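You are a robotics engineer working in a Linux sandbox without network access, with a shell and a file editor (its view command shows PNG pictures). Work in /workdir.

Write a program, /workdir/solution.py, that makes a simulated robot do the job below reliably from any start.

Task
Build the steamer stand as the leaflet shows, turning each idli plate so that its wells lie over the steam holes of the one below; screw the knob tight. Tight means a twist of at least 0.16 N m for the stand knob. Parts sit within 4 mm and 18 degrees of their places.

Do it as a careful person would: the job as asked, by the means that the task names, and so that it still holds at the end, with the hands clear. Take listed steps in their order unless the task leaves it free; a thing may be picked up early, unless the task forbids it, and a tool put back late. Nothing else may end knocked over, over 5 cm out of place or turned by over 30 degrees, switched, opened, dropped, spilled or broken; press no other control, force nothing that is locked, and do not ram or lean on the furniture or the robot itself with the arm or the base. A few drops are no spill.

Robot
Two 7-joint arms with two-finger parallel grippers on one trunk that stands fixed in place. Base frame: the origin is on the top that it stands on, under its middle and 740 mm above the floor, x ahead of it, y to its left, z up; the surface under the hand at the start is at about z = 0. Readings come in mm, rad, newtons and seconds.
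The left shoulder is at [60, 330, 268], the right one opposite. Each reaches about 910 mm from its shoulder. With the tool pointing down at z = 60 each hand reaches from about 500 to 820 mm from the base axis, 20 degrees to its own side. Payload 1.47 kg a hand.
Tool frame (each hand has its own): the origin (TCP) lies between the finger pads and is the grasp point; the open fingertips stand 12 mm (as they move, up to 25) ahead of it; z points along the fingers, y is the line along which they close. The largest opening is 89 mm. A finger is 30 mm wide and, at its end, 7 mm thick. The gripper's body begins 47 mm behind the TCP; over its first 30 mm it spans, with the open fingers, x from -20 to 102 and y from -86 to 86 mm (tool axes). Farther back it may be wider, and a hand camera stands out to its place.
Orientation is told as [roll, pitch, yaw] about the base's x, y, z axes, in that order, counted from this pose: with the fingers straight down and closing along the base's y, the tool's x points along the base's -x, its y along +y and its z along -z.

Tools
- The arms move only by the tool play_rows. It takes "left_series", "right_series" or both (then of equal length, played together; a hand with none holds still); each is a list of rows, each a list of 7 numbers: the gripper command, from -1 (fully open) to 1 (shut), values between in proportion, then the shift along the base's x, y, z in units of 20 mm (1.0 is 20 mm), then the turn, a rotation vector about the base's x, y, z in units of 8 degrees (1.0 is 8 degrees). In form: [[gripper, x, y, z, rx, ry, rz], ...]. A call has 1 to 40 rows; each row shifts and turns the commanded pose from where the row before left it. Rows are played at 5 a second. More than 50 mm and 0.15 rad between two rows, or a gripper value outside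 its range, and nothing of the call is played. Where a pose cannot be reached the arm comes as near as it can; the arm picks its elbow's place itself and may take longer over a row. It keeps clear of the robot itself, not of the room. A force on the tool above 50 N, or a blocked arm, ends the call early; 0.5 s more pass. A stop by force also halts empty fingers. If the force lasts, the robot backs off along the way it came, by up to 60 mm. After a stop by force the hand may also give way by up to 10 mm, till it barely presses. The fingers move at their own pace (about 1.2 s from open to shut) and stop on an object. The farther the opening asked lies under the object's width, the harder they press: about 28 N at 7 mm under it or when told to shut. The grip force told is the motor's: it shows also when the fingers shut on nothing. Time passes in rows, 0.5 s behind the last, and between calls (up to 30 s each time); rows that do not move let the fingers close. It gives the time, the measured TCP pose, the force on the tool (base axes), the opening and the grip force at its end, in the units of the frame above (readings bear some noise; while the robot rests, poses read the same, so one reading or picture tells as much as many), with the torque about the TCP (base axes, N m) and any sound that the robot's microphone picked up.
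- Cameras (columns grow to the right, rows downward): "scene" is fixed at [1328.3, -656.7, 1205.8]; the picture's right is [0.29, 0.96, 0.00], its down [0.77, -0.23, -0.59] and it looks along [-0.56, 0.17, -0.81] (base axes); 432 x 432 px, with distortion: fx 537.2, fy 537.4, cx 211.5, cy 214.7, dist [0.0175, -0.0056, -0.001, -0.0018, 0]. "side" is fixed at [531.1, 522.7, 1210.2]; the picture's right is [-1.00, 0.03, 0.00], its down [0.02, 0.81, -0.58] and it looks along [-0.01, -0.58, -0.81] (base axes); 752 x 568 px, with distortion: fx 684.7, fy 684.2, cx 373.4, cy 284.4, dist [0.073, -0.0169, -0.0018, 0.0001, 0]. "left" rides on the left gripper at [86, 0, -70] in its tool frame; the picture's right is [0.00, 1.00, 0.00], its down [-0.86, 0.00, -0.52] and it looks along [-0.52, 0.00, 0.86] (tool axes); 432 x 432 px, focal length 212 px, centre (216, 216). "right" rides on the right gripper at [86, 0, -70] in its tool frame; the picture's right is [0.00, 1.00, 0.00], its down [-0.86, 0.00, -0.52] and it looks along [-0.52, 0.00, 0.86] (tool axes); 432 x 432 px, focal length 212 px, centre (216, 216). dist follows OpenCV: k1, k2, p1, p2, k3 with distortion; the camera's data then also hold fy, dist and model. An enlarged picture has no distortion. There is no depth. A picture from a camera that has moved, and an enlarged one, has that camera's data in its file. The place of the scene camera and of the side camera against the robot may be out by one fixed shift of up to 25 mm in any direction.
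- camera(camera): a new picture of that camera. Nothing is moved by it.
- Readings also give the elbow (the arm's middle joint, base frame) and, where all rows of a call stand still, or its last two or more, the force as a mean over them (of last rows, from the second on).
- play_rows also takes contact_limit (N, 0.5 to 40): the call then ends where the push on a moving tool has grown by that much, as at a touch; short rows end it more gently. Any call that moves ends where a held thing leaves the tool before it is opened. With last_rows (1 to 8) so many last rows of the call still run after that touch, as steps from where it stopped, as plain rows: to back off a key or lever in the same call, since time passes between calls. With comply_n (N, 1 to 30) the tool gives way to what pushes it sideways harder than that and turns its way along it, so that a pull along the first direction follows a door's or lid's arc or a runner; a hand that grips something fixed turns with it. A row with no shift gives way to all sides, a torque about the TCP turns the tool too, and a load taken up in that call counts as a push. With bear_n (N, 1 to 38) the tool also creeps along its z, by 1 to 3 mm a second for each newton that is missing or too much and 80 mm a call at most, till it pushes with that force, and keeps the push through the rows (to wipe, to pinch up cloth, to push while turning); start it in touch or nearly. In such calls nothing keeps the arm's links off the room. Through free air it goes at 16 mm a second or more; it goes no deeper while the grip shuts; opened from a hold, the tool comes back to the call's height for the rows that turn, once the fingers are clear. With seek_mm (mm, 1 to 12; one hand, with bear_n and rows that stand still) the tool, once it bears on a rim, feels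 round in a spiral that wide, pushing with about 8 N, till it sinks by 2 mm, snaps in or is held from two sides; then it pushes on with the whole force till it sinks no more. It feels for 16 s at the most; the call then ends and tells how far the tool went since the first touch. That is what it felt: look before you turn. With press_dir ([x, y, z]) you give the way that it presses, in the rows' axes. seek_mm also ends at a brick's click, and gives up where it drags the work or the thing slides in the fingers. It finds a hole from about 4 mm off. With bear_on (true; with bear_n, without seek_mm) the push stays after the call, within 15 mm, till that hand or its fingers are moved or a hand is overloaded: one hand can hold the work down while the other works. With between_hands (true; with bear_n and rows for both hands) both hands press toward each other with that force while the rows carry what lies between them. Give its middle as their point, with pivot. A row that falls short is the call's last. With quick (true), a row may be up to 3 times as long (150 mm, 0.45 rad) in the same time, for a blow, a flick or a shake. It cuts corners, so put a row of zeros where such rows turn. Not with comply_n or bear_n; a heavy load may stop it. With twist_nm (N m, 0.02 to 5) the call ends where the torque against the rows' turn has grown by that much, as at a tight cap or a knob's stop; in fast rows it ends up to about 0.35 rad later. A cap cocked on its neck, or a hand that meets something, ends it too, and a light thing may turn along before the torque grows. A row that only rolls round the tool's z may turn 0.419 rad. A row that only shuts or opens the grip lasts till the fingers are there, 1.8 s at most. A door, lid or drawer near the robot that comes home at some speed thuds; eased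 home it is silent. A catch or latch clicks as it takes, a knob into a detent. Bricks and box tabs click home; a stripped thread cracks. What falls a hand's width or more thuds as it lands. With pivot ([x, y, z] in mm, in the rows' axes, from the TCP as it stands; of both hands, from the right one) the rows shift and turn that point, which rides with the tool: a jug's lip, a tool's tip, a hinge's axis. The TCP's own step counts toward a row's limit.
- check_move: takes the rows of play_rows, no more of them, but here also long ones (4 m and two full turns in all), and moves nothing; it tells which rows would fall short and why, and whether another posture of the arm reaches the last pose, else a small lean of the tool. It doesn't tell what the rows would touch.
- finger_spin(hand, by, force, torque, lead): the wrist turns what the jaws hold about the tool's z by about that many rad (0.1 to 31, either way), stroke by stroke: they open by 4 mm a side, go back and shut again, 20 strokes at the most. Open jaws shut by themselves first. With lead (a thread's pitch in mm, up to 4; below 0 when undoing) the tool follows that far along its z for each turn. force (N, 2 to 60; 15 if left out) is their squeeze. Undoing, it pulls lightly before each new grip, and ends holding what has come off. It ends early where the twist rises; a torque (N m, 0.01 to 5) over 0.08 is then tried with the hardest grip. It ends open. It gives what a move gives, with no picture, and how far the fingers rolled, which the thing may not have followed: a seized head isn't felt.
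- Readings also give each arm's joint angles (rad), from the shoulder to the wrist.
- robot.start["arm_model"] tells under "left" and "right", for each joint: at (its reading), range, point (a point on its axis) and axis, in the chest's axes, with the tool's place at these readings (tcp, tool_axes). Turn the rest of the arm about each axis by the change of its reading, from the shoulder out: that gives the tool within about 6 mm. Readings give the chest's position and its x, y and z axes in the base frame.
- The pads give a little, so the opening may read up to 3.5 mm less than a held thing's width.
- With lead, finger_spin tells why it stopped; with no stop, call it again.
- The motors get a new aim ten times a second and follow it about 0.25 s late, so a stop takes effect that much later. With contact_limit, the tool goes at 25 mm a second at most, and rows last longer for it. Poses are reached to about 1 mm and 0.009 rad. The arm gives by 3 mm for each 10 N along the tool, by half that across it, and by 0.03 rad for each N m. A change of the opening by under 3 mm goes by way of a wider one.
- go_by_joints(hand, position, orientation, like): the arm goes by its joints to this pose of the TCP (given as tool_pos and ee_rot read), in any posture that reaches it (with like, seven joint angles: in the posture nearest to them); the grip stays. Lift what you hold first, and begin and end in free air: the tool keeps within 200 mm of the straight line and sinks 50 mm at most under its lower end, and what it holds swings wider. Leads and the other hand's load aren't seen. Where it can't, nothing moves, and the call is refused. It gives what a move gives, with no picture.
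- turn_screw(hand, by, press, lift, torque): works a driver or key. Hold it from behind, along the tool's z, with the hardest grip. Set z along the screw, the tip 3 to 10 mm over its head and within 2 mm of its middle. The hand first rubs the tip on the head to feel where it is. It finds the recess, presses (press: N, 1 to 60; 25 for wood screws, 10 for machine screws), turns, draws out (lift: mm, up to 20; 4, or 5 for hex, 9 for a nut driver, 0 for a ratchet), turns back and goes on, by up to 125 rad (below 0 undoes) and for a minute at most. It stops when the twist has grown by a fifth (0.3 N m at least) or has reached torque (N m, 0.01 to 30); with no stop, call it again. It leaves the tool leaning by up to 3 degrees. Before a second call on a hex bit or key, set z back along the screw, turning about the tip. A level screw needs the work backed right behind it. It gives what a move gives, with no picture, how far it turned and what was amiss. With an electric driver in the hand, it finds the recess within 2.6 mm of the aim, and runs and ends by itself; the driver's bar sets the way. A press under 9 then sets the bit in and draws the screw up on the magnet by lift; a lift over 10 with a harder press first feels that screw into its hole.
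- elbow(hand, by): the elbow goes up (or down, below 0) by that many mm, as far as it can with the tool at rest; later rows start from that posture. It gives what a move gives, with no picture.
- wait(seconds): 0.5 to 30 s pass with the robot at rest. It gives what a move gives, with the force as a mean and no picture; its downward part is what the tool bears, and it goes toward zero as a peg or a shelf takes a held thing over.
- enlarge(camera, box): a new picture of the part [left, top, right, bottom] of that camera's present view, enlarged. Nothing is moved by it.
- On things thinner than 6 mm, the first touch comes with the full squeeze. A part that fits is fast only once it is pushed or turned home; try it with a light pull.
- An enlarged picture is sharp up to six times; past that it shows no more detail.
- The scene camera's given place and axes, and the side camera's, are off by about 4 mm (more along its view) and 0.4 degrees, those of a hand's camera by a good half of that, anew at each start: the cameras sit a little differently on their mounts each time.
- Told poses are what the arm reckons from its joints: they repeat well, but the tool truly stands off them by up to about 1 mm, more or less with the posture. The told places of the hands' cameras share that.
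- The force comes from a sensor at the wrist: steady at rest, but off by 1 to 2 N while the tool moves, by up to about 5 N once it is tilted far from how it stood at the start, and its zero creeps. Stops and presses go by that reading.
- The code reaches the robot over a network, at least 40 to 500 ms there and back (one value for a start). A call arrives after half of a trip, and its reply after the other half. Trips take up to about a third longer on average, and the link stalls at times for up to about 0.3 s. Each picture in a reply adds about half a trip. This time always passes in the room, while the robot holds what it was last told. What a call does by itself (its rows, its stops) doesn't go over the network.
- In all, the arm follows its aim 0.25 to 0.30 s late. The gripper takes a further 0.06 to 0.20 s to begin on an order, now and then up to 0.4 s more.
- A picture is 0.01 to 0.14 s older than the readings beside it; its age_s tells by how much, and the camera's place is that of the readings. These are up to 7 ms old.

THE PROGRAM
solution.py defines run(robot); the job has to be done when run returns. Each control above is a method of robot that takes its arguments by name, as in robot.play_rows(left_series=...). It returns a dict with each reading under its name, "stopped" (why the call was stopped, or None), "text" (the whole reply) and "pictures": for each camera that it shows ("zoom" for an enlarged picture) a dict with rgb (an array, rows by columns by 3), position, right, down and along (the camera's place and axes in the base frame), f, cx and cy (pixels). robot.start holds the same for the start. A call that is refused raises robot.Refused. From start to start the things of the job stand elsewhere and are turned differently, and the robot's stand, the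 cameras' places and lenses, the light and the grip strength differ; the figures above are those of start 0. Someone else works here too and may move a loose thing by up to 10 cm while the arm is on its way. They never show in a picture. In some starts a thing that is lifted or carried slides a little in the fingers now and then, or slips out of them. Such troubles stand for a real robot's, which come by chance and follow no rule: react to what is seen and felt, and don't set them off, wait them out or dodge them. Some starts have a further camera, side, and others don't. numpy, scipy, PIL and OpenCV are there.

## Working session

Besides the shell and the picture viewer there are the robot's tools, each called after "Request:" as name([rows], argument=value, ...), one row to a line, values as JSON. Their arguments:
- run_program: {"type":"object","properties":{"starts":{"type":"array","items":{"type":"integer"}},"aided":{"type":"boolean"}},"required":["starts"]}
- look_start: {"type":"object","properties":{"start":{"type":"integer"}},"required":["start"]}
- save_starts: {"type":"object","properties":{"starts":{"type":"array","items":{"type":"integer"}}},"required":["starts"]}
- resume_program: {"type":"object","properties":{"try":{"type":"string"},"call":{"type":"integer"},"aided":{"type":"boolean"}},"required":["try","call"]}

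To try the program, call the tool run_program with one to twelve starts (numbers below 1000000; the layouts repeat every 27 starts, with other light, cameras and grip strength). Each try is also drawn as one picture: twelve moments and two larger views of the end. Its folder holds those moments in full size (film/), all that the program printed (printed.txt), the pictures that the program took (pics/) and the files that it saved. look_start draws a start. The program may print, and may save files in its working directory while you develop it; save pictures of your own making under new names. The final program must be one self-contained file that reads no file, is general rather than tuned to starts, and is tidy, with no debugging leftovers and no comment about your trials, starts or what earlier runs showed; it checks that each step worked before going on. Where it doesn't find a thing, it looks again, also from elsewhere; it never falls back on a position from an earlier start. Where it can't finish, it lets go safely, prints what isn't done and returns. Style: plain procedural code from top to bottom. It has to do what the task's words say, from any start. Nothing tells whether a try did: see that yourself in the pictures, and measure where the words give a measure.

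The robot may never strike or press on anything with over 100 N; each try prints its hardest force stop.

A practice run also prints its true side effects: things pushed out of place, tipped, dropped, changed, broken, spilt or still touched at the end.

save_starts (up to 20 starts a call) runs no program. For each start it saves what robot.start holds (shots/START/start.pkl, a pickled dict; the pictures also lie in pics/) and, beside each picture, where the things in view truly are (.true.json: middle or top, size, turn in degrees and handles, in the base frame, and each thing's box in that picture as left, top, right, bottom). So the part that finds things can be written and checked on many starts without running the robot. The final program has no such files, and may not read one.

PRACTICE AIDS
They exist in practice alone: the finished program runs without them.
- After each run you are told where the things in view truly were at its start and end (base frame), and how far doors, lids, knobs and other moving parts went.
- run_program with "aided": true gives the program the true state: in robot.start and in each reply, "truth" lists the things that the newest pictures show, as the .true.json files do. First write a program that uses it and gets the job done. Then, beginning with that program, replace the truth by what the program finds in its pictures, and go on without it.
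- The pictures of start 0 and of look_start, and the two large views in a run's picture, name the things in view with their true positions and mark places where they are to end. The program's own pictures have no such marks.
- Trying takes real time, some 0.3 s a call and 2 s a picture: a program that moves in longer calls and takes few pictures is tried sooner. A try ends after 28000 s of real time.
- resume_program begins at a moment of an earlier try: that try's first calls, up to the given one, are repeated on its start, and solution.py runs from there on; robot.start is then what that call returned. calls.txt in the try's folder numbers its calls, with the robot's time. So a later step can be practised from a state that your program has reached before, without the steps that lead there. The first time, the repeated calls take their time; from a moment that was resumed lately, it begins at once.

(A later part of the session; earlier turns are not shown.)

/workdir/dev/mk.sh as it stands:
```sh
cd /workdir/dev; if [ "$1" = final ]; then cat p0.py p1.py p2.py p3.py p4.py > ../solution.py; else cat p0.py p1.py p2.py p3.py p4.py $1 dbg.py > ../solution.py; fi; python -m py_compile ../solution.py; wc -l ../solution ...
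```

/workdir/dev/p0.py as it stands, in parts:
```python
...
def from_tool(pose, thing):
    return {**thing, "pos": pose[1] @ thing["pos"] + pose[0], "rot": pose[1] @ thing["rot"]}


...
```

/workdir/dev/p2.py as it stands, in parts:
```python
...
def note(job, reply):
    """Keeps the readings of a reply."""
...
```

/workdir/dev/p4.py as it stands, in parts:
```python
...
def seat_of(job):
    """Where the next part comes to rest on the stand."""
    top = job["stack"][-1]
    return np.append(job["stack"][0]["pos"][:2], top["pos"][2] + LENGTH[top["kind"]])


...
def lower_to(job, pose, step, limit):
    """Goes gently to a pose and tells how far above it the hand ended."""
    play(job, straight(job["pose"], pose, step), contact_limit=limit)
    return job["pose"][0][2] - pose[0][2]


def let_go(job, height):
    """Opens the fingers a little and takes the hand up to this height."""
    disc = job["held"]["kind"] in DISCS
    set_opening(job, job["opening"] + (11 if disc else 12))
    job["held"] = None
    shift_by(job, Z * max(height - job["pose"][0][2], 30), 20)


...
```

```bash
cd /workdir && cat dev/p3.py
```

```text
# ---------------------------------------------------------------- finding the things on the table

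ORDER = ["stand", "pan", "short", "pan"] + ["long", "idli"] * 4 + ["short", "knob"]  # as on the leaflet
DISCS, SPACERS = ("pan", "idli"), ("long", "short")
LENGTH = {"stand": 13.0, "pan": 22.0, "idli": 1.3, "long": 26.0, "short": 14.0, "knob": 26.0}  # from seat to seat
RADIUS = {"stand": 62.0, "pan": 70.0, "idli": 70.0, "long": 8.6, "short": 8.6, "knob": 16.3}
RIM_HEIGHT = {"pan": 21.2, "idli": 9.4}
TILTS = [np.eye(3)] + [about(about(Z, angle) @ X, 10) for angle in range(0, 360, 30)]
# Places of the camera that together show the table: along it, outward and the tool's lean.
VIEWPOINTS = [(610, 170, 14), (340, 170, 12), (880, 170, 24)]
OTHER_VIEWPOINTS = [(940, 60, 28), (750, 290, 20), (720, 20, 14), (470, 40, 14), (480, 290, 14), (230, 300, 12)]


def middle(thing):
    return thing["pos"] + thing["rot"][:, 2] * LENGTH[thing["kind"]] / 2


def is_lying(thing):
    return abs(thing["rot"][2, 2]) < 0.6


def visit(job, viewpoint):
    along, outward, lean = viewpoint
    return travel(job, pose_for_eye(along * ALONG + outward * OUTWARD + 440 * Z, hand_rot(135, lean)))


def ring_places(view, kind, z):
    """The places where a wide view shows a ring of this kind at this height, clearest first."""
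    level = from_above(view)
    ring, reach = thing_at(kind, [*view["eye"][:2], z]), len(level["rgb"]) // 2
    scores = match_map(level, edge_field(level), ring, reach)
    return [shifted(level, ring, pixel - reach)["pos"] for pixel in peaks(scores, 0.33, 41)]


def spot_places(job, view):
    """The places where a wide view shows something small on the table that is not yet known."""
    level = from_above(view)
    ground = np.float32(cv2.medianBlur(np.uint8(level["rgb"]), 41))
    contrast = np.linalg.norm(np.log((cv2.GaussianBlur(level["rgb"], (0, 0), 1) + 15) / (ground + 15)), axis=2)
    unknown = ~covered(level, job["leaflets"] + job["stack"] + job["loose"], 2) & (level["clear"] > 0)
    contrast = cv2.GaussianBlur(contrast * unknown, (0, 0), 3.5)
    table = maximum_filter(ground[..., 1:].mean(2) > ground[..., 0], 25) | covered(level, job["boards"], 8)
    return [point_at_height(level, pixel, 22) for pixel in peaks(contrast, 0.1, 13) if table[pixel[1], pixel[0]]]


def disc_in(view, near, reach, kinds=DISCS):
    """The pan or plate that best explains the view, with the middle of its rim near a place."""
    field, found = edge_field(view), []
    for kind in kinds:
        yaws, turns = (range(0, 120, 5), (-4, 0, 4)) if kind == "idli" else ([0], [0])
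        level = matches(view, field, [thing_at(kind, near - RIM_HEIGHT[kind] * Z, about(Z, yaw)) for yaw in yaws], reach)[0]
        guesses = [thing_at(kind, level["pos"] - drop * Z, tilt @ level["rot"] @ about(Z, turn))
                   for tilt in TILTS for drop in (0, 7) for turn in turns]
        found += [fitted([view], guess, [8, 8, 6, 10, 10, 10 * (kind == "idli")])
                  for guess in matches(view, field, guesses, 12)[:4]]
    return best(found)


def is_brass(view, thing):
    colours = view["rgb"][covered(view, [thing], 0) & (view["clear"] > 0)]
    yellow = (colours[:, :2].mean(1) - colours[:, 2]) / (colours.max(1) + 40)
    return np.sum(yellow > 0.23) > 0.15 * len(colours)


def small_part_in(view, near, reach, floor, kinds=(*SPACERS, "knob")):
    """The spacer or knob, standing or lying, that best explains the view near a place."""
    field, found = edge_field(view), []
    for kind in kinds:
        standing = [thing_at(kind, [*near[:2], floor], about(Z, yaw)) for yaw in range(0, 45 if kind == "knob" else 1, 9)]
        lying = [about(Z, yaw) @ about(Y, 90) for yaw in range(0, 360 if kind == "knob" else 180, 12)]
        lying = [thing_at(kind, [*near[:2], floor + RADIUS[kind]] - rot[:, 2] * LENGTH[kind] / 2, rot) for rot in lying]
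        for guesses in (standing, lying):
            for guess in matches(view, field, guesses, reach)[:2]:
                thing = fitted([view], guess, [3, 3, 4, 0, 0, 8 * (len(guesses) > 1)])
                found.append({**thing, "score": thing["score"] * (is_brass(view, thing) == (kind == "short"))})
    return best(found)


def settled(job, view, thing):
    """A small part, put at the height at which it rests on the table or on a board."""
    level = middle(thing)[2] - (RADIUS[thing["kind"]] if is_lying(thing) else LENGTH[thing["kind"]] / 2)
    sight = middle(thing) - view["eye"]
    floor = floor_height(job["boards"], middle(thing) + sight * (BOARD_TOP / 2 - level) / sight[2], 4)
    guess = {**thing, "pos": thing["pos"] + sight * (floor - level) / sight[2], "floor": float(floor)}
    return fitted([view], guess, [3, 3, 0.3, 0, 0, 5 * (is_lying(thing) or thing["kind"] == "knob")])


def find_fixtures(job):
    """Finds the boards, which are darker than the table, and the leaflet, which is warmer."""
    levels = [from_above(look(job), 560, 4) for viewpoint in VIEWPOINTS[::-1] if visit(job, viewpoint)]
    boards = [matches(level, edge_field(level, [-0.15] * 3),
                      [thing_at("board", level["eye"] * [1, 1, 0], about(Z, yaw)) for yaw in range(0, 90, 2)], 240, 1)[0]
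              for level in levels]
    for board in sorted(boards, key=lambda thing: -thing["score"]):
        if board["score"] > 0.28 and all(apart(board["pos"], other["pos"]) > 2 * BOARD_HALF for other in job["boards"]):
            job["boards"].append(board)
    for level in levels:
        behind = level["eye"] * [1, 1, 0] - OUTWARD * ((level["eye"] - job["shoulder"]) @ OUTWARD - 150)
        leaflet = matches(level, edge_field(level, [0.8, 0, -0.5]) * ~covered(level, job["boards"], 3),
                          [thing_at("leaflet", behind, about(Z, yaw)) for yaw in range(15, 76, 2)], 220, 1)[0]
        if leaflet["score"] > 0.35:
            job["leaflets"] = [best(job["leaflets"] + [leaflet])]


def missing_kinds(job):
    """The kinds of which fewer have been found than are still needed."""
    found = [thing["kind"] for thing in job["stack"] + job["loose"]]
    return {kind for kind in ORDER if found.count(kind) < ORDER.count(kind)}


def find_parts(job, view, extent):
    """Adds the parts that a wide view shows, each checked in an enlarged view."""
    def is_new(place, kind):
        return (abs((place - view["eye"]) @ ALONG) < extent and is_shown(open_view, project(view, place))[0] and
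                110 < apart(place, job["shoulder"]) < 990 and (place - job["shoulder"]) @ OUTWARD > -60 and
                all(apart(place, middle(t)) > 0.75 * (RADIUS[t["kind"]] + RADIUS[kind]) for t in job["stack"] + job["loose"]))

    open_view = {"clear": view["clear"] * ~covered(view, job["leaflets"], 0)}
    for place in ring_places(view, "rim", 30):
        if missing_kinds(job) & set(DISCS) and is_new(place, "pan"):
            disc = disc_in(look(job, place, 85), [*place[:2], 33], 14)
            if disc["score"] > 0.48:
                job["loose"].append(disc)
    for place in [place for place in spot_places(job, view) if is_new(place, "long")][:30]:
        if is_new(place, "long"):
            close = look(job, place, 40)
            part = small_part_in(close, place, 14, BOARD_TOP / 2)
            if part["score"] > 0.5 and is_new(middle(part), part["kind"]):
                job["loose"].append(settled(job, close, part))


def survey(job):
    """Finds the loose parts anew, from further viewpoints too if some are missing."""
    job["loose"], views = [], []
    for viewpoint in VIEWPOINTS + OTHER_VIEWPOINTS:
        if (viewpoint in VIEWPOINTS or missing_kinds(job)) and visit(job, viewpoint):
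            views.append(look(job))
            for name in ("boards", "leaflets"):
                job[name] = [fitted(views, thing, [8, 8, 0, 0, 0, 3]) for thing in job[name]]
            find_parts(job, views[-1], 160 if viewpoint == VIEWPOINTS[0] else 280)


def rod_in(view, pos, reach):
    guess = matches(view, edge_field(view), [thing_at("tip", pos)], reach)[0]
    return fitted([view], guess, [5, 5, 1, 0, 0, 0])


def put_stack(job, pos):
    shift = pos - job["stack"][0]["pos"]
    for thing in job["stack"]:
        thing["pos"] = thing["pos"] + shift


def find_stand(job):
    """Looks for the stand by its widest ring and its rod, and tells whether it was found."""
    rims = [t["pos"][2] + RIM_HEIGHT[t["kind"]] for t in job["stack"] if t["kind"] in DISCS]
    for viewpoint in VIEWPOINTS[:1] + OTHER_VIEWPOINTS[1:] + VIEWPOINTS[1:]:
        if not visit(job, viewpoint):
            continue
        view = look(job)
        for place in (ring_places(view, "rim", rims[-1]) if rims else ring_places(view, "foot", 0))[:6]:
            place = place * [1, 1, 0]
            if is_shown(view, project(view, place + ROD_TOP * Z))[0]:
                rod = rod_in(look(job, place + ROD_TOP * Z, 30), place, 14)
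                if rod["score"] > 0.55:
                    job["stack"] = job["stack"] or [thing_at("stand", rod["pos"])]
                    put_stack(job, rod["pos"])
                    return True
    return False


def calibrate(job):
    """Works out how the hand's camera sits on its mount, from views of the rod's tip from all round."""
    stand, sightings = job["stack"][0]["pos"], []
    bearing = heading(stand - job["shoulder"])
    for yaw, lean, distance, aside in ((130, 5, 150, 0), (85, -8, 150, 30), (180, 30, 230, -60),
                                       (285, 0, 145, -20), (240, -8, 220, 70), (170, -6, 150, 0)):
        rot = hand_rot(bearing + yaw, lean)
        if travel(job, pose_for_eye(stand + ROD_TOP * Z + rot @ (aside * Y - distance * CAMERA_AXES[:, 2]), rot)):
            view = look(job, stand + ROD_TOP * Z, 28)
            rod = rod_in(view, stand, 18)
            if rod["score"] > 0.45:
                sightings.append((view, project(view, rod["pos"] + ROD_TOP * Z)))

    def misses(unknown):
        tip, gaps = stand * [1, 1, 0] + (floor_height(job["boards"], stand) + ROD_TOP) * Z + unknown[6:], []
        for view, pixel in sightings:
            camera = {**camera_at({**job, "mount": unknown[:6]}, view["pose"]), "f": view["f"], "centre": view["centre"]}
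            gaps += list((project(camera, tip) - pixel) * np.linalg.norm(tip - camera["eye"]) / view["f"])
        return np.concatenate([gaps, 0.4 * unknown / [3, 3, 3, 0.004, 0.004, 0.004, 50, 50, 0.5]])

    if len(sightings) < 4:
        return False
    result = least_squares(misses, np.zeros(9))
    if abs(result.fun[:-9]).max() > 1.2:
        return False
    job["mount"] = result.x[:6]
    put_stack(job, stand * [1, 1, 0] + floor_height(job["boards"], stand) * Z + result.x[6:])
    return True
```

```bash
cd /workdir && cat dev/p4.py; cat dev/dbg.py dev/lg.py
```

```text
# ---------------------------------------------------------------- picking a part up

GRIPPED = {"pan": (1, 10), "idli": (1, 10), "long": (13, 21), "short": (13, 21), "knob": (28, 36)}  # the opening
PINCH = np.array([0.0, 0.0, 20.0])  # about where the pads hold a part, in the tool frame


def seat_of(job):
    """Where the next part comes to rest on the stand."""
    top = job["stack"][-1]
    return np.append(job["stack"][0]["pos"][:2], top["pos"][2] + LENGTH[top["kind"]])


def rod_room(held, opening):
    """How far the rod can reach through a held part before it comes near the hand."""
    for length in range(10, 230, 5):
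        if box_distance(gripper_boxes(opening)[6:], (held["pos"] + length * held["rot"][:, 2])[None]) < 8:
            return length
    return np.inf


def rim_grasps(thing):
    """Ways to pinch a disc's rim. A roll toward its middle lengthens the arm's reach."""
    for roll in (0, 12, 19, 25, 31) if thing["kind"] == "pan" else (0, 10):
        height, depth = (15, 9 - roll / 10) if thing["kind"] == "pan" else (6.5, 3.2 - roll / 10)
        for angle in range(0, 360, 12):
            frame = thing["rot"] @ about(Z, angle - heading(thing["rot"][:, 0]))
            rot = frame @ DOWN @ about(X, -roll)
            pos = thing["pos"] + frame @ [0, -67.2, height] + rot[:, 2] * (depth - fingertips(5))
            yield {"cost": 1.5 * roll, "pose": (pos, rot), "opening": 22 - roll / 10, "away": -rot[:, 2]}


def side_grasps(thing, rod_length):
    """Ways to grip a small part across its hole. A lean lets the rod pass by the hand."""
    kind, length = thing["kind"], LENGTH[thing["kind"]]
    tip = fingertips(2 * RADIUS[kind])
    if is_lying(thing):
        axes = [thing["rot"][:, 2] * side for side in ((1,) if kind == "knob" else (1, -1))]
        frames, leans = [np.column_stack([-Z, np.cross(Z, axis), axis]) for axis in axes], (-33, -40, -47, -55)
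    else:
        frames, leans = [about(Z, yaw) for yaw in range(0, 360, 15)], (0, -22, -33, -40)
    for lean in leans:
        slope = np.sin(np.radians(-lean))
        for across in (0, 4, -4, -7, 9, -9) + ((12, 15) if lean < -30 else ()):
            for height in {"long": (8, 13.5, 17), "short": (3, 5.5), "knob": (13.5,)}[kind]:
                # The end of the pads crosses the part's axis at this height, so far from their middle.
                tool = hand_rot(0, lean)
                held = to_tool((height * Z - tool @ [across, 0, tip], tool), thing_at(kind, np.zeros(3)))
                contact = min(length - height, (15.5 + across) / max(slope, 0.01))
                overhang = max(0, (15.5 - across) * slope + 2 - height)
                if contact < 8 or rod_room(held, 2 * RADIUS[kind]) < rod_length:
                    continue
                cost = -lean / 4 + 1.5 * max(0, 14 - contact) + 2 * overhang + abs(across) * (lean == 0)
                if kind == "knob" and (lean or across):
                    cost += 50  # it would have to be gripped anew for screwing
                for frame in frames:
                    for spare in (14, 8):
                        yield {"cost": cost + 14 - spare, "opening": 2 * RADIUS[kind] + spare, "away": Z,
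                               "pose": pose_that_puts(held, middle(thing) - frame[:, 2] * length / 2, frame)}


def plan_grasp(job, things, rod_length, turn_cost=0.04):
    """The best grasp of any of the things that the arm can get to, or None."""
    grasps, chosen = [], None
    for thing in things:
        points = obstacles(job, but=thing)
        # Things close to the stand go first, since the growing stack hems them in.
        wait = 0.7 * min(apart(thing["pos"], job["stack"][0]["pos"]), 170) + 25 * thing.get("misses", 0)
        for grasp in rim_grasps(thing) if thing["kind"] in DISCS else side_grasps(thing, rod_length):
            turn = np.degrees(np.arccos(np.clip((np.sum(grasp["pose"][1] * job["pose"][1]) - 1) / 2, -1, 1)))
            strain = max(0, abs(apart(grasp["pose"][0], job["shoulder"]) - 480) - 150) / 5
            grasps.append({**grasp, "thing": thing, "points": points,
                           "cost": grasp["cost"] + turn_cost * turn + strain + wait})
    for grasp in sorted(grasps, key=lambda grasp: grasp["cost"]):
        if chosen and grasp["cost"] > chosen["cost"] - 1:
            break
        (pos, rot), boxes = grasp["pose"], gripper_boxes(grasp["opening"])
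        gap = hand_clearance(job, grasp["points"], (pos, rot), boxes)
        grasp["cost"] += 0.4 * max(0, 12 - gap) ** 2
        if gap < 2.5 or (chosen and grasp["cost"] > chosen["cost"] - 1):
            continue
        near = pos + 30 * grasp["away"], rot
        hover = within_ring(job, near[0] + 75 * Z, 310, 900), rot
        way = way_down(job, hover, straight(hover, near) + straight(near, (pos, rot)), grasp.pop("points"), boxes, 2.5)
        if way:
            chosen = {**grasp, "near": near, "hover": hover, "way": way}
    return chosen


def look_again(job, thing):
    """Brings a thing's pose up to date from close by, and tells whether it is still about there."""
    kind = thing["kind"]
    if kind in DISCS:
        rim = thing["pos"] + thing["rot"][:, 2] * RIM_HEIGHT[kind]
        view = look(job, rim, 85)
        found = best([disc_in(view, rim, 20, [kind]), fitted([view], thing, [4, 4, 4, 5, 5, 5 * (kind == "idli")])])
    else:
        view = look(job, middle(thing), 45)
        found = small_part_in(view, middle(thing), 12, thing["floor"], [kind])
        if found["score"] > 0.4:
            found = settled(job, view, found)
    if found["score"] > 0.4:
        thing.update(found)
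    return found["score"] > 0.4


def is_holding(job):
    """Whether the fingers still have their part; forgets it if not."""
    if job["held"] is not None and not GRIPPED[job["held"]["kind"]][0] < job["opening"] < GRIPPED[job["held"]["kind"]][1]:
        job["held"] = None
    return job["held"] is not None


def take(job, grasp):
    """Goes down from the hovering pose, grips and comes up again; tells whether the part came along."""
    thing = grasp["thing"]
    if play(job, straight(job["pose"], grasp["near"])):
        play(job, straight(job["pose"], grasp["pose"], 4), contact_limit=6)
        if np.linalg.norm(job["pose"][0] - grasp["pose"][0]) < 2.5:
            job["held"] = to_tool(job["pose"], thing)
            set_opening(job, 0)
            if is_holding(job):
                job["loose"] = [other for other in job["loose"] if other is not thing]
            else:
                set_opening(job, grasp["opening"])
    play(job, straight(job["pose"], grasp["near"], 10) + straight(grasp["near"], grasp["hover"], 20))
    return is_holding(job)


def measure_held(job):
    """Brings the pose of the part in the hand up to date, and tells whether it was seen there."""
    held, job["held"] = job["held"], None
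    disc = held["kind"] in DISCS
    view = look(job, middle(from_tool(job["pose"], held)), 75 if disc else 30)
    turns = [about(X, roll) @ about(Y, pitch) for roll in (range(-36, 13, 3) if disc else [0])
             for pitch in (0, 7, -7, 14, -14)]
    guesses = [from_tool(view["pose"], {**held, "pos": PINCH + turn @ (held["pos"] - PINCH), "rot": turn @ held["rot"]})
               for turn in turns]
    slack = [3, 2, 2, 5, 5, 5 * (held["kind"] == "idli")] if disc else [1.5, 1, 1.5, 1, 4, 10 * (held["kind"] == "knob")]
    unmoved = fitted([view], from_tool(view["pose"], held), slack, view["pose"][1])
    found = best(fitted([view], guess, slack, view["pose"][1]) for guess in matches(view, edge_field(view), guesses, 9)[:4])
    found = unmoved if unmoved["score"] > found["score"] - 0.03 else found
    job["held"] = to_tool(view["pose"], found) if found["score"] > 0.3 else held
    return found["score"] > 0.3


def fetch(job, kind):
    """Picks up a part of this kind, if it can in a grip that lets it go all the way down the rod."""
    rod_length = job["stack"][0]["pos"][2] + ROD_TOP - seat_of(job)[2]
    things = [thing for thing in job["loose"] if thing["kind"] == kind]
    grasp = plan_grasp(job, things, rod_length)
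    if grasp is None:
        rod_length = 0
        grasp = plan_grasp(job, things, rod_length)
    for _ in range(4):
        if grasp is None:
            break
        set_opening(job, grasp["opening"])
        thing = grasp["thing"]
        if not (go(job, grasp["way"]) and look_again(job, thing)):
            break
        opening, grasp = grasp["opening"], plan_grasp(job, [thing], rod_length, turn_cost=1.0)
        if grasp and np.linalg.norm(grasp["hover"][0] - job["pose"][0]) < 25 and len(straight(job["pose"], grasp["hover"])) < 4:
            if grasp["opening"] != opening:
                set_opening(job, grasp["opening"])
            if take(job, grasp):
                return True
            thing["misses"] = thing.get("misses", 0) + 1
            if not any(other is thing for other in job["loose"]):
                break
    return False


# ---------------------------------------------------------------- putting a part down

def finger_overhang(job, rot):
    """How far above its seat the held part has to stay so that the fingertips keep off that level."""
    lowest = (box_corners(gripper_boxes(job["opening"])[:2]) - job["held"]["pos"]) @ rot[2]
    return max(0.0, 1.0 - lowest.min())


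def lower_to(job, pose, step, limit):
    """Goes gently to a pose and tells how far above it the hand ended."""
    play(job, straight(job["pose"], pose, step), contact_limit=limit)
    return job["pose"][0][2] - pose[0][2]


def let_go(job, height):
    """Opens the fingers a little and takes the hand up to this height."""
    disc = job["held"]["kind"] in DISCS
    set_opening(job, job["opening"] + (11 if disc else 12))
    job["held"] = None
    shift_by(job, Z * max(height - job["pose"][0][2], 30), 20)


def set_down(job):
    """Stands the held part on the freest place of a board, and tells whether it did."""
    held, points = job["held"], obstacles(job)
    others = points[points[:, 2] > BOARD_TOP + 0.5]
    reach = BOARD_HALF - RADIUS[held["kind"]] - 15
    places = [board["pos"] + board["rot"] @ [x, y, BOARD_TOP + 13 * (held["kind"] == "idli")] for board in job["boards"]
              for x in np.linspace(-reach, reach, 8) for y in np.linspace(-reach, reach, 8)]
    places.sort(key=lambda p: abs(apart(p, job["shoulder"]) - 470) / 5 - min(apart(others, p).min(), 150))
    for place in [p for p in places if apart(others, p).min() > RADIUS[held["kind"]] + 10][:12]:
        poses = [pose_that_puts(held, place, about(Z, spin)) for spin in range(0, 360, 20)]
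        for pos, rot in sorted(poses, key=lambda pose: -np.sum(pose[1] * job["pose"][1])):
            pos = pos + Z * (finger_overhang(job, rot) + 0.5)
            hover = pos + 70 * Z, rot
            way = way_down(job, hover, straight(hover, (pos, rot)), points, gripper_boxes(job["opening"] + 12), 5)
            if way:
                if not go(job, way):
                    return False
                if lower_to(job, (pos + 4 * Z, rot), 5, 5) < 2:
                    lower_to(job, (pos - 2 * Z, rot), 1, 2.5)
                if not is_holding(job):
                    return False
                job["loose"].append({**from_tool(job["pose"], held), "floor": BOARD_TOP})
                let_go(job, hover[0][2] + 20)
                return True
    return False


def plan_threading(job):
    """The turn about the rod at which the held part goes on, and a way to above the rod, or None."""
    held, seat = job["held"], seat_of(job)
    below = [thing for thing in job["stack"] if thing["kind"] == "idli"]
    spins = range(0, 360, 15)
    if held["kind"] == "idli" and below:
        spins = heading(below[-1]["rot"][:, 0]) + np.array([60, 180, 300])
    points = obstacles({**job, "stack": []})
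    bearing = heading(seat - job["shoulder"])

    def cost(spin):
        rot = about(Z, spin) @ held["rot"].T
        return (abs(wrapped(heading(rot[:, 0]) - heading(job["pose"][1][:, 0]))) +
                3 * max(0, abs(wrapped(heading(rot[:, 0]) - bearing)) - 130))

    for spin in sorted(spins, key=cost):
        pos, rot = pose_that_puts(held, seat, about(Z, spin))
        poses = sighting_poses(job, spin)
        entry = pose_that_puts(held, tip_of(job) + 20 * Z, about(Z, spin))
        way = way_down(job, poses[0], straight(*poses) + straight(poses[1], entry) + straight(entry, (pos + 3 * Z, rot)),
                       points, gripper_boxes(job["opening"] + 12), 4)
        if way:
            return spin, way
    return None


def tip_of(job):
    return job["stack"][0]["pos"] + ROD_TOP * Z


def sighting_poses(job, spin):
    """Two poses, turned as for threading, from which the camera sees the rod's tip past the held part."""
    held = job["held"]
    frame = about(Z, heading((about(Z, spin) @ held["rot"].T)[:, 0]))
    offsets = [(-20, -108, 32), (-90, -10, 32)] if held["kind"] in DISCS else [(-40, 45, 60), (-20, -35, 30)]
    return [pose_that_puts(held, tip_of(job) + frame @ offset, about(Z, spin)) for offset in offsets]


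def sight_rod(job, spin):
    """Measures the rod's tip from both sighting poses, and tells whether it was about where expected."""
    views = []
    for index in range(2):
        if index and not play(job, straight(job["pose"], sighting_poses(job, spin)[index])):
            return False
        views.append(look(job, tip_of(job), 26))
        rod = rod_in(views[-1], job["stack"][0]["pos"], 12)
        if rod["score"] < 0.45:
            return False
    rod = fitted(views, {**rod, "pos": point_at_height(views[1], project(views[1], rod["pos"] + ROD_TOP * Z), tip_of(job)[2])
                         - ROD_TOP * Z}, [3, 3, 1, 0, 0, 0])
    if rod["score"] > 0.45:
        put_stack(job, rod["pos"])
    return rod["score"] > 0.45


def thread(job, spin):
    """Feels the held part onto the rod's tip, at the measured place first; tells whether it went on."""
    depth = 3.5 if job["held"]["kind"] == "knob" else 7
    for offset in [np.zeros(3), *circle(1.6, 0, 6), *circle(3, 0, 8)]:
        pos, rot = pose_that_puts(job["held"], tip_of(job) + offset, about(Z, spin))
        if not play(job, straight(job["pose"], (pos + 18 * Z, rot))):
            return False
        look(job, tip_of(job), 30)
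        if lower_to(job, (pos + 3 * Z, rot), 4, 4) < 2 and lower_to(job, (pos - depth * Z, rot), 1.2, 6) < 1.5:
            return is_holding(job)
        if not is_holding(job):
            return False
        shift_by(job, Z * (pos[2] + 18 - job["pose"][0][2]))
        measure_held(job)
    return False


def slide_down(job):
    """Takes the threaded part down the rod to its seat, and tells whether it got there."""
    pos, rot = job["pose"]
    pos = pos + Z * (seat_of(job)[2] - from_tool(job["pose"], job["held"])["pos"][2] + finger_overhang(job, rot))
    if lower_to(job, (pos + 6 * Z, rot), 5, 8) > 3:
        return False
    return lower_to(job, (pos - 4 * Z, rot), 1, 2.5) < 6


def place(job):
    """Puts the held part on the stand, and tells whether it did."""
    measure_held(job)
    plan = plan_threading(job)
    if plan is None or not go(job, plan[1]) or not is_holding(job):
        return False
    if not sight_rod(job, plan[0]):
        if is_holding(job):
            find_stand(job)
        return False
    measure_held(job)
    if not thread(job, plan[0]):
        return False
    if job["held"]["kind"] == "knob":
        return True
    top = job["pose"][0][2] + 45
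    if not slide_down(job):
        shift_by(job, Z * (top - job["pose"][0][2]), 10)
        return False
    part = from_tool(job["pose"], job["held"])
    print(part["kind"], round(part["pos"][2] - seat_of(job)[2], 1), end="; ")
    job["stack"].append(part)
    let_go(job, top)
    look(job, middle(part), 80)
    return True


def begin(robot):
    """Raises both hands, parks the left one and returns the state of the job."""
    job = {"robot": robot, "arm": arm_of(robot.start), "lens": robot.start["pictures"]["right"], "mount": np.zeros(6),
           "grip": -1.0, "held": None, "boards": [], "leaflets": [], "loose": [], "stack": []}
    job["shoulder"] = job["arm"]["points"][0]
    left, right = np.array(robot.start["left_tool_pos"]), np.array(robot.start["right_tool_pos"])
    note(job, robot.play_rows(
        left_series=[row(-1, Z * (340 - left[2]) / 4)] * 4 + [row(-1, (380 - left) * [1, 1, 0] / 12, 0.05 * Z)] * 12,
        right_series=[row(-1, Z * (350 - right[2]) / 4)] * 4 + [row(-1)] * 12))
    return job


def run(robot):
    job = begin(robot)
    find_fixtures(job)
    if not any(find_stand(job) and calibrate(job) for _ in range(3)):
        return print("no stand")
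    survey(job)
    for kind in ORDER[1:]:
        for attempt in range(3):
            if not is_holding(job) and not fetch(job, kind):
                print("FETCH", kind, _ST["n"])
                set_opening(job, 89)
                survey(job)
                continue
            if kind == "knob" and job["held"]["rot"][2, 2] > -0.95:
                measure_held(job)
                set_down(job)
                continue
            if place(job):
                break
            print("PLACE", kind, _ST["n"])
        else:
            return

# ======== development wrapper (not part of the final program)
import pickle as _pk, time as _tm, traceback as _tb
_LOG=[]; _ST={'clock':0,'truth':None,'n':0,'pic':0}
def _slim(x,d=0):
    if isinstance(x,dict):
        if 'robot' in x: return 'job'
        return {k:_slim(v,d+1) for k,v in x.items() if k not in('rgb','clear','pictures','arm_model')}
    if isinstance(x,(list,tuple)): return [_slim(v,d+1) for v in x]
    return x
def _state(job): return _slim({k:v for k,v in job.items() if k not in('robot','arm','lens')})
class _Robot:
    def __init__(s,r): s.r=r; s.start=r.start; s.Refused=r.Refused
    def __getattr__(s,name):
        def call(**kw):
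            o=getattr(s.r,name)(**kw); _ST['n']+=1
            if 'clock' in o: _ST['clock']=o['clock']
            e=dict(t='call',n=_ST['n'],clock=_ST['clock'],name=name,kw=kw,out=_slim(o))
            for p in o.get('pictures',{}).values():
                p['id']=_ST['n']; e['pic']={**_slim(p),'png':cv2.imencode('.png',p['rgb'],[cv2.IMWRITE_PNG_COMPRESSION,1])[1]}
            _LOG.append(e); return o
        return call
def _wrap(name):
    f=globals()[name]
    def g(*a,**k):
        t=_tm.process_time(); e=dict(t='fn',name=name,n=_ST['n'],clock=_ST['clock'],args=_slim(a),kw=_slim(k))
        if a and isinstance(a[0],dict) and 'robot' in a[0]: e['job']=_state(a[0]); _ST['job']=a[0]
        _LOG.append(e); o=f(*a,**k); e.update(out=_slim(o),cpu=_tm.process_time()-t,end=_ST['n']); return o
    globals()[name]=g
_vo=view_of
def view_of(job,p): return {**_vo(job,p),'id':p.get('id'),'opening':job['opening']}
for _n in 'disc_in small_part_in rod_in fitted travel find_stand calibrate survey find_parts find_fixtures fetch plan_grasp look_again take measure_held thread slide_down place plan_threading sight_rod set_down screw_knob release fit_part check_stack search'.split():
    if _n in globals(): _wrap(_n)
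_run=run
def run(robot):
    try: _run(_Robot(robot))
    except BaseException: print(_tb.format_exc()[-900:])
    print('clock',_ST['clock'],'calls',_ST['n'],'cpu',round(_tm.process_time()))
    _pk.dump(dict(log=_LOG,start=robot.start,job=_state(_ST['job'])),open('log.pkl','wb'))
from tv import *
import glob,os
exec(open('p2.py').read()+open('p3.py').read()+(open('p4.py').read() if os.path.exists('p4.py') else ''))
class Log:
    def __init__(s,d):
        s.dir=d; s.name=d.split('start')[-1]; o=pickle.load(open(d+'/log.pkl','rb')); s.log,s.start,s.end=o['log'],o['start'],o['job']
        s.calls={e['n']:e for e in s.log if e['t']=='call'}
    def fns(s,*names): return [e for e in s.log if e['t']=='fn' and e['name'] in names]
    def job(s,e):
        j=pickle.loads(pickle.dumps(e['job'] if 'job' in e else e)); j.update(arm=arm_of(s.start),lens=s.start['pictures']['right']); return j
    def state(s,n): return s.job([e for e in s.log if 'job' in e and e['n']<=n][-1])
    def pic(s,n):
        p=dict(s.calls[n]['pic']); p['rgb']=cv2.imdecode(p['png'],1); return p
    def view(s,v):
        n=v if isinstance(v,int) else v['id']; j=s.state(n)
        j['opening']=[e['out']['right_opening'] for k,e in s.calls.items() if k<=n and 'right_opening' in e['out']][-1]
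        w=view_of(j,s.pic(n)); w['id']=n
        return w if isinstance(v,int) else {**w,**v}
    def truth(s,n=None):
        T={}
        for k,e in s.calls.items():
            if n is None or k==n:
                for t in e['out'].get('truth') or []: T[(t['name'],tuple(np.round(np.array(t['centre'])/8)))]=t
        return [dict(t,kind=KN[t['name']],c=np.array(t['centre'],float)) for t in T.values()]
def logs(run,only=None): return [Log(d) for d in sorted(glob.glob(f'../runs/{run:03d}_start*'),key=lambda d:int(d.split('start')[-1])) if os.path.exists(d+'/log.pkl') and (not only or int(d.split('start')[-1]) in only)]
def label(im,t): cv2.putText(im,t,(2,11),0,.38,(255,255,0)); return im
def tilt_of(t): return float(np.degrees(np.arccos(np.clip(t['rot'][2,2],-1,1))))
```

View /workdir/start0/pics/000_side.png

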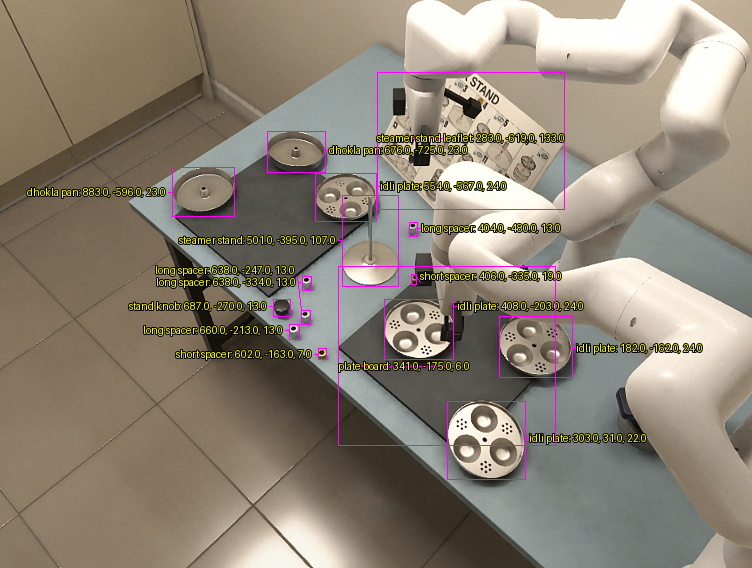

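```bash
cd /workdir && cat dev/tv.py dev/util.py dev/truth.py dev/t9.py dev/sheet.py; ls runs; ls view
```

```text
import pickle,sys,time
import numpy as np,cv2
from util import save,tile
exec(open('p0.py').read()+open('p1.py').read())
np.set_printoptions(suppress=True,linewidth=200,precision=2)
S8=[27,29,30,33,34,35,12,13,19,21]
KN={'dhokla pan':'pan','idli plate':'idli','long spacer':'long','short spacer':'short','stand knob':'knob','steamer stand':'stand','steamer stand leaflet':'leaflet','plate board':'board','pan board':'board'}
def log8(s): return pickle.load(open(f'../runs/008_start{s}/log.pkl','rb'))
def mk(p):
    v=dict(eye=np.array(p['position'],float),axes=np.array([p['right'],p['down'],p['along']],float).T,f=p['f'],centre=np.array([p['cx'],p['cy']])-.5,rgb=p['rgb'].astype(np.float32))
    m=np.ones(p['rgb'].shape[:2],np.uint8)
    for poly in ([(0,340),(85,285),(110,243),(142,243),(145,325),(100,368),(330,368),(290,325),(292,243),(325,243),(350,285),(432,340),(432,432),(0,432)],):
        q=(np.array(poly)-216)/212.3*p['f']+[p['cx'],p['cy']]; cv2.fillPoly(m,[q.astype(np.int32)],0)
    v['clear']=m; return v
def draw(v,things,k=2,crop=None):
    im=cv2.resize(np.clip(v['rgb'],0,255).astype(np.uint8),None,fx=k,fy=k,interpolation=cv2.INTER_CUBIC)
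    for t in things:
        px=drawn_outline(v,t)[1]
        for u,w in px: cv2.circle(im,(int(round((u+.5)*k-.5)),int(round((w+.5)*k-.5))),1,(255,0,0),-1)
    if crop:
        c=((project(v,outline(things[0],v['eye'])[0]).mean(0)+.5)*k); im=cv2.getRectSubPix(im,(crop,crop),(float(int(c[0]))+.5,float(int(c[1]))+.5))
    return im
def mkc(p,s):
    v=mk(p); x=pickle.load(open('cal8.pkl','rb'))[s]
    return dict(v,eye=v['eye']+v['axes']@x[:3],axes=v['axes']@turned(np.radians(x[3:6])))
def rz_map(items,rs,zs,centres=[(0,0)],n=72):
    "mean edge strength of rings (r,z) over (view,thing) items"
    M=np.zeros((len(zs),len(rs))); N=0
    a=np.arange(n)*2*np.pi/n; e=np.c_[np.cos(a),np.sin(a),0*a]; tg=np.c_[-np.sin(a),np.cos(a),0*a]
    for v,t in items:
        g=cv2.GaussianBlur(v['rgb'].mean(2),(0,0),.6); gx=cv2.Sobel(g,-1,1,0)/8; gy=cv2.Sobel(g,-1,0,1)/8
        for c in centres:
            P=(np.r_[c,0]+rs[None,:,None,None]*e+zs[:,None,None,None]*Z)@t['rot'].T+t['pos']
            px=project(v,P); al=unit(project(v,P+.1*tg@t['rot'].T)-px); co=[px[...,1],px[...,0]]
            d=map_coordinates(gx,co,order=1)*al[...,1]-map_coordinates(gy,co,order=1)*al[...,0]
            M+=(np.sqrt(np.abs(d))*map_coordinates(v['clear'],co,order=0)).mean(2); N+=1
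    return M/N
def show_rz(M,rs,zs,k=6):
    im=cv2.applyColorMap((255*(M-M.min())/np.ptp(M)).astype(np.uint8),cv2.COLORMAP_JET)[::-1,:,::-1]; im=cv2.resize(im,(400,300),interpolation=cv2.INTER_LINEAR).copy()
    pk=peaks(M,M.min()+.35*np.ptp(M),7)[:5]; print('   peaks r,z',[(round(float(rs[u]),2),round(float(zs[w]),1),round(float(M[w,u]),2)) for u,w in pk])
    cv2.putText(im,f'r {rs[0]:.0f}..{rs[-1]:.0f} z {zs[0]:.0f}..{zs[-1]:.0f}',(3,14),0,.5,(255,255,255)); return im
import numpy as np,cv2,json,glob
from PIL import Image
def load(f):
    f=f[:-4] if f.endswith('.png') else f
    d=json.load(open(f+'.json'))
    for k in('position','right','down','along'): d[k]=np.array(d[k],float)
    d['rgb']=np.array(Image.open(f+'.png').convert('RGB')); return d
def proj(p,X):
    d=np.asarray(X,float)-p['position']; z=d@p['along']
    return np.stack([p['cx']+p['f']*(d@p['right'])/z,p['cy']+p['f']*(d@p['down'])/z],-1)
def ray(p,u,v):
    d=p['along']+p['right']*(u-p['cx'])/p['f']+p['down']*(v-p['cy'])/p['f']; return d/np.linalg.norm(d)
def ortho(p,O,A,B,ar,br,k,grid=0):
    a=np.arange(ar[0],ar[1],1/k); b=np.arange(br[0],br[1],1/k)
    X=np.array(O,float)+a[None,:,None]*np.array(A)+b[:,None,None]*np.array(B)
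    uv=proj(p,X).astype(np.float32)
    im=cv2.remap(p['rgb'],uv[...,0],uv[...,1],cv2.INTER_CUBIC)
    if grid:
        o=im.copy()
        for x in range(int(np.ceil(ar[0]/grid))*grid,int(ar[1]),grid):
            c=int((x-ar[0])*k); cv2.line(o,(c,0),(c,9999),(255,0,0),1); cv2.putText(im,str(x),(c,10),0,.33,(255,255,0));cv2.putText(o,str(x),(c,10),0,.33,(255,255,0))
        for x in range(int(np.ceil(br[0]/grid))*grid,int(br[1]),grid):
            c=int((x-br[0])*k); cv2.line(o,(0,c),(9999,c),(255,0,0),1); cv2.putText(im,str(x),(0,c),0,.33,(255,255,0));cv2.putText(o,str(x),(0,c),0,.33,(255,255,0))
        im=cv2.addWeighted(im,.7,o,.3,0)
    return im
def save(im,n): Image.fromarray(np.clip(im,0,255).astype(np.uint8)).save(f'/workdir/view/{n}.png')
def tile(ims,cols):
    h=max(i.shape[0] for i in ims); w=max(i.shape[1] for i in ims)
    W=np.zeros((h*((len(ims)+cols-1)//cols),w*cols,3),np.uint8)
    for k,i in enumerate(ims):
        if i.ndim==2: i=np.dstack([i]*3)
        W[h*(k//cols):h*(k//cols)+i.shape[0],w*(k%cols):w*(k%cols)+i.shape[1]]=np.clip(i,0,255)
    return W
import json,glob,pickle
def truth(s):
    th={}
    for f in glob.glob(f'/workdir/shots/{s}/pics/*.true.json'):
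        for t in json.load(open(f))['things']:
            th[(t['name'],tuple(t['centre']))]=t
    return [th[k] for k in sorted(th)]
if __name__=='__main__':
    for s in range(27):
        o=[]
        for t in truth(s):
            n={'dhokla pan':'P','idli plate':'I','long spacer':'L','short spacer':'S','stand knob':'K','steamer stand':'ST','steamer stand leaflet':'LF','plate board':'B','pan board':'B2'}[t['name']]
            o.append(f"{n}({t['centre'][0]:.0f},{t['centre'][1]:.0f}"+(f",t{t['tilt']}" if t['tilt'] else '')+(f",y{t['yaw']:.0f}" if n in('LF',) else '')+')')
        print(s,' '.join(o))
from lg import *
from truth import truth
BO={int(L.name)%27:L.end['boards'] for L in logs(9)}
def scene(s):
    st=pickle.load(open(f'../shots/{s}/start.pkl','rb'))
    job=dict(arm=arm_of(st),boards=[],leaflets=[],stack=[],loose=[],held=None,mount=np.zeros(6),lens=st['pictures']['right']); job['shoulder']=job['arm']['points'][0]; note(job,st)
    for t in truth(s):
        k=KN[t['name']]; c=np.array(t['centre'],float); R=about(Z,t['yaw'])
        if t['name']=='plate board': job['boards']=[thing_at(k,c*[1,1,0],R),thing_at(k,c*[1,1,0]+525*ALONG,about(Z,45))]
        elif k=='leaflet': R=about(Z,t['yaw']-90); job['leaflets']=[thing_at(k,c*[1,1,0]+96.5*R[:,0],R)]
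        elif k=='stand': job['stack']=[thing_at(k,c*[1,1,0])]
        elif k=='idli': job['loose'].append(thing_at(k,[*c[:2],25],R))
        elif k=='pan': job['loose'].append(thing_at(k,[*c[:2],12],R))
        elif k!='board':
            if t['tilt']: R=about(Z,t['yaw']-90)@about(Y,90); c[2]=RADIUS[k]
            job['loose'].append(thing_at(k,c-R[:,2]*LENGTH[k]/2,R))
    if s in BO: job['boards']=BO[s]
    return job
if __name__=='__main__':
  for s in (map(int,sys.argv[1:]) if sys.argv[1:] else range(27)):
    job=scene(s); job['pose']=pose_for_eye(880*ALONG+170*OUTWARD+440*Z,hand_rot(135,24)); job['joints']=posture(job,job['pose']); out=[]; t0=time.time()
    for kind in ORDER[1:]:
        rl=ROD_TOP-seat_of(job)[2]; th=[t for t in job['loose'] if t['kind']==kind]; job['opening']=30
        g=plan_grasp(job,th,rl); tag=''
        if not g: g=plan_grasp(job,th,0); tag='!RELOC'
        if not g: out.append('!!NOGRASP '+kind); job['stack'].append(thing_at(kind,seat_of(job))); continue
        job['loose']=[t for t in job['loose'] if t is not g['thing']]; job['held']=to_tool(g['pose'],g['thing']); job['pose'],job['joints']=g['way'][-1]; job['opening']=4 if kind in DISCS else 2*RADIUS[kind]
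        tl=round(np.degrees(np.arccos(min(1,-g['pose'][1][2,2]))))
        if kind in DISCS: job['held']=to_tool(next(rim_grasps(g['thing']))['pose'],g['thing'])
        p=plan_threading(job)
        if not p and sys.argv[1:]:
            for sp in range(0,360,45):
                h=sighting_poses(job,sp)[0]; q=posture(job,h); print(sp,h[0].round(),q,q is not None and (round(hand_clearance(job,obstacles(job),h,hand_boxes(job)),1),round(arm_clearance(job,obstacles(job),q,hand_boxes(job))),way_to(job,h,q) is not None))
            print('from',job['pose'][0],job['joints'],hand_clearance(job,obstacles(job),job['pose'],hand_boxes(job)),arm_clearance(job,obstacles(job),job['joints'],hand_boxes(job)))
        out.append(f"{kind[0]}{tl}{tag}"+'+'*(len(g['way'])-1)+('!!NOTHREAD' if not p else '*'*(len(p[1])-1)))
        job['stack'].append(thing_at(kind,seat_of(job),about(Z,p[0] if p else 0)))
        if p: job['pose']=pose_that_puts(job['held'],tip_of(job)+38*Z,about(Z,p[0])); job['joints']=joints_for(job['arm'],p[1][-1][1],job['pose'])
        job['held']=None
    print(s,' '.join(out),round(time.time()-t0))
import sys,glob
from PIL import Image,ImageDraw
# usage: sheet.py out cols cell files...
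out,cols,cell=sys.argv[1],int(sys.argv[2]),int(sys.argv[3]); fs=sys.argv[4:]
rows=(len(fs)+cols-1)//cols
W=Image.new('RGB',(cols*cell,rows*cell))
for i,f in enumerate(fs):
    im=Image.open(f).convert('RGB'); k=cell/max(im.size); im=im.resize((int(im.size[0]*k),int(im.size[1]*k)),Image.LANCZOS)
    ImageDraw.Draw(im).text((2,2),f.split('/')[-1][:-4],fill=(255,0,0))
    W.paste(im,(cell*(i%cols),cell*(i//cols)))
W.save('/workdir/view/'+out+'.png')
003_start1
004_start1
005_start1
006_start12
006_start4
006_start7
007_start1
007_start12
007_start3
007_start4
008_start12
008_start13
008_start19
008_start21
008_start27
008_start29
008_start30
008_start33
008_start34
008_start35
009_start56
009_start58
009_start59
009_start60
009_start61
009_start62
009_start64
009_start66
009_start68
009_start73
009_start75
009_start78
010_start61
a.png
b.png
scenes0.png
scenes1.png
scenes2.png
```

```bash
cd /workdir && cat >> dev/p4.py <<'EOF'
    lower_to(job, (job["pose"][0] - 4 * Z, job["pose"][1]), 1, 3)
    for _ in range(5):
        r = note(job, robot.finger_spin(hand="right", by=20, force=15, torque=0.25, lead=1.25))
        print(r["text"][:200], round(from_tool(job["pose"], job["held"])["pos"][2] - seat_of(job)[2], 1))
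        if "twist" in r["text"] or "torque" in str(r["stopped"]):
            break
    job["grip"] = 0
    let_go(job, 330)
EOF
sh dev/mk.sh; grep -n "finger_spin" -A3 runs/007_start1/calls.txt | head -20; grep -i -n "spin\|rolled" runs/007_start*/printed.txt | head
```

```text
1258 ../solution.py
runs/007_start3/printed.txt:7:['clock: 53.3', 'right_tool_pos: [535.6, -358.8, 241.3]', 'right_ee_rot: [-0.007, -0.005, 1.897]', 'right_force: [-0.2, -0.4, -0.1]', 'right_mean force: [-0.08, -0.3, -0.02]', 'right_ft_torque: [0.06, -0.03, 0.0]', 'right_opening: 48.7', 'right_grasp_force: 0.2', 'right_joint angles: [-0.312, 0.012, 0.25, 1.99, 0.005, 1.134, 1.18]', 'right_elbow: [116.1, -334.0, 559.9]', 'fingers rolled: 6.999', 'strokes: 4']
runs/007_start3/printed.txt:10:['clock: 117.7', 'right_tool_pos: [534.8, -357.8, 236.5]', 'right_ee_rot: [-0.014, -0.011, 0.497]', 'right_force: [-0.2, -0.2, 0.4]', 'right_mean force: [-0.04, -0.28, 0.23]', 'right_ft_torque: [0.04, -0.03, 0.01]', 'right_opening: 48.7', 'right_grasp_force: 0.1', 'right_joint angles: [-0.089, 0.003, 0.035, 2.016, -0.007, 1.105, 2.592]', 'right_elbow: [113.0, -333.0, 560.9]', 'fingers rolled: 17.104', 'strokes: 6']
```

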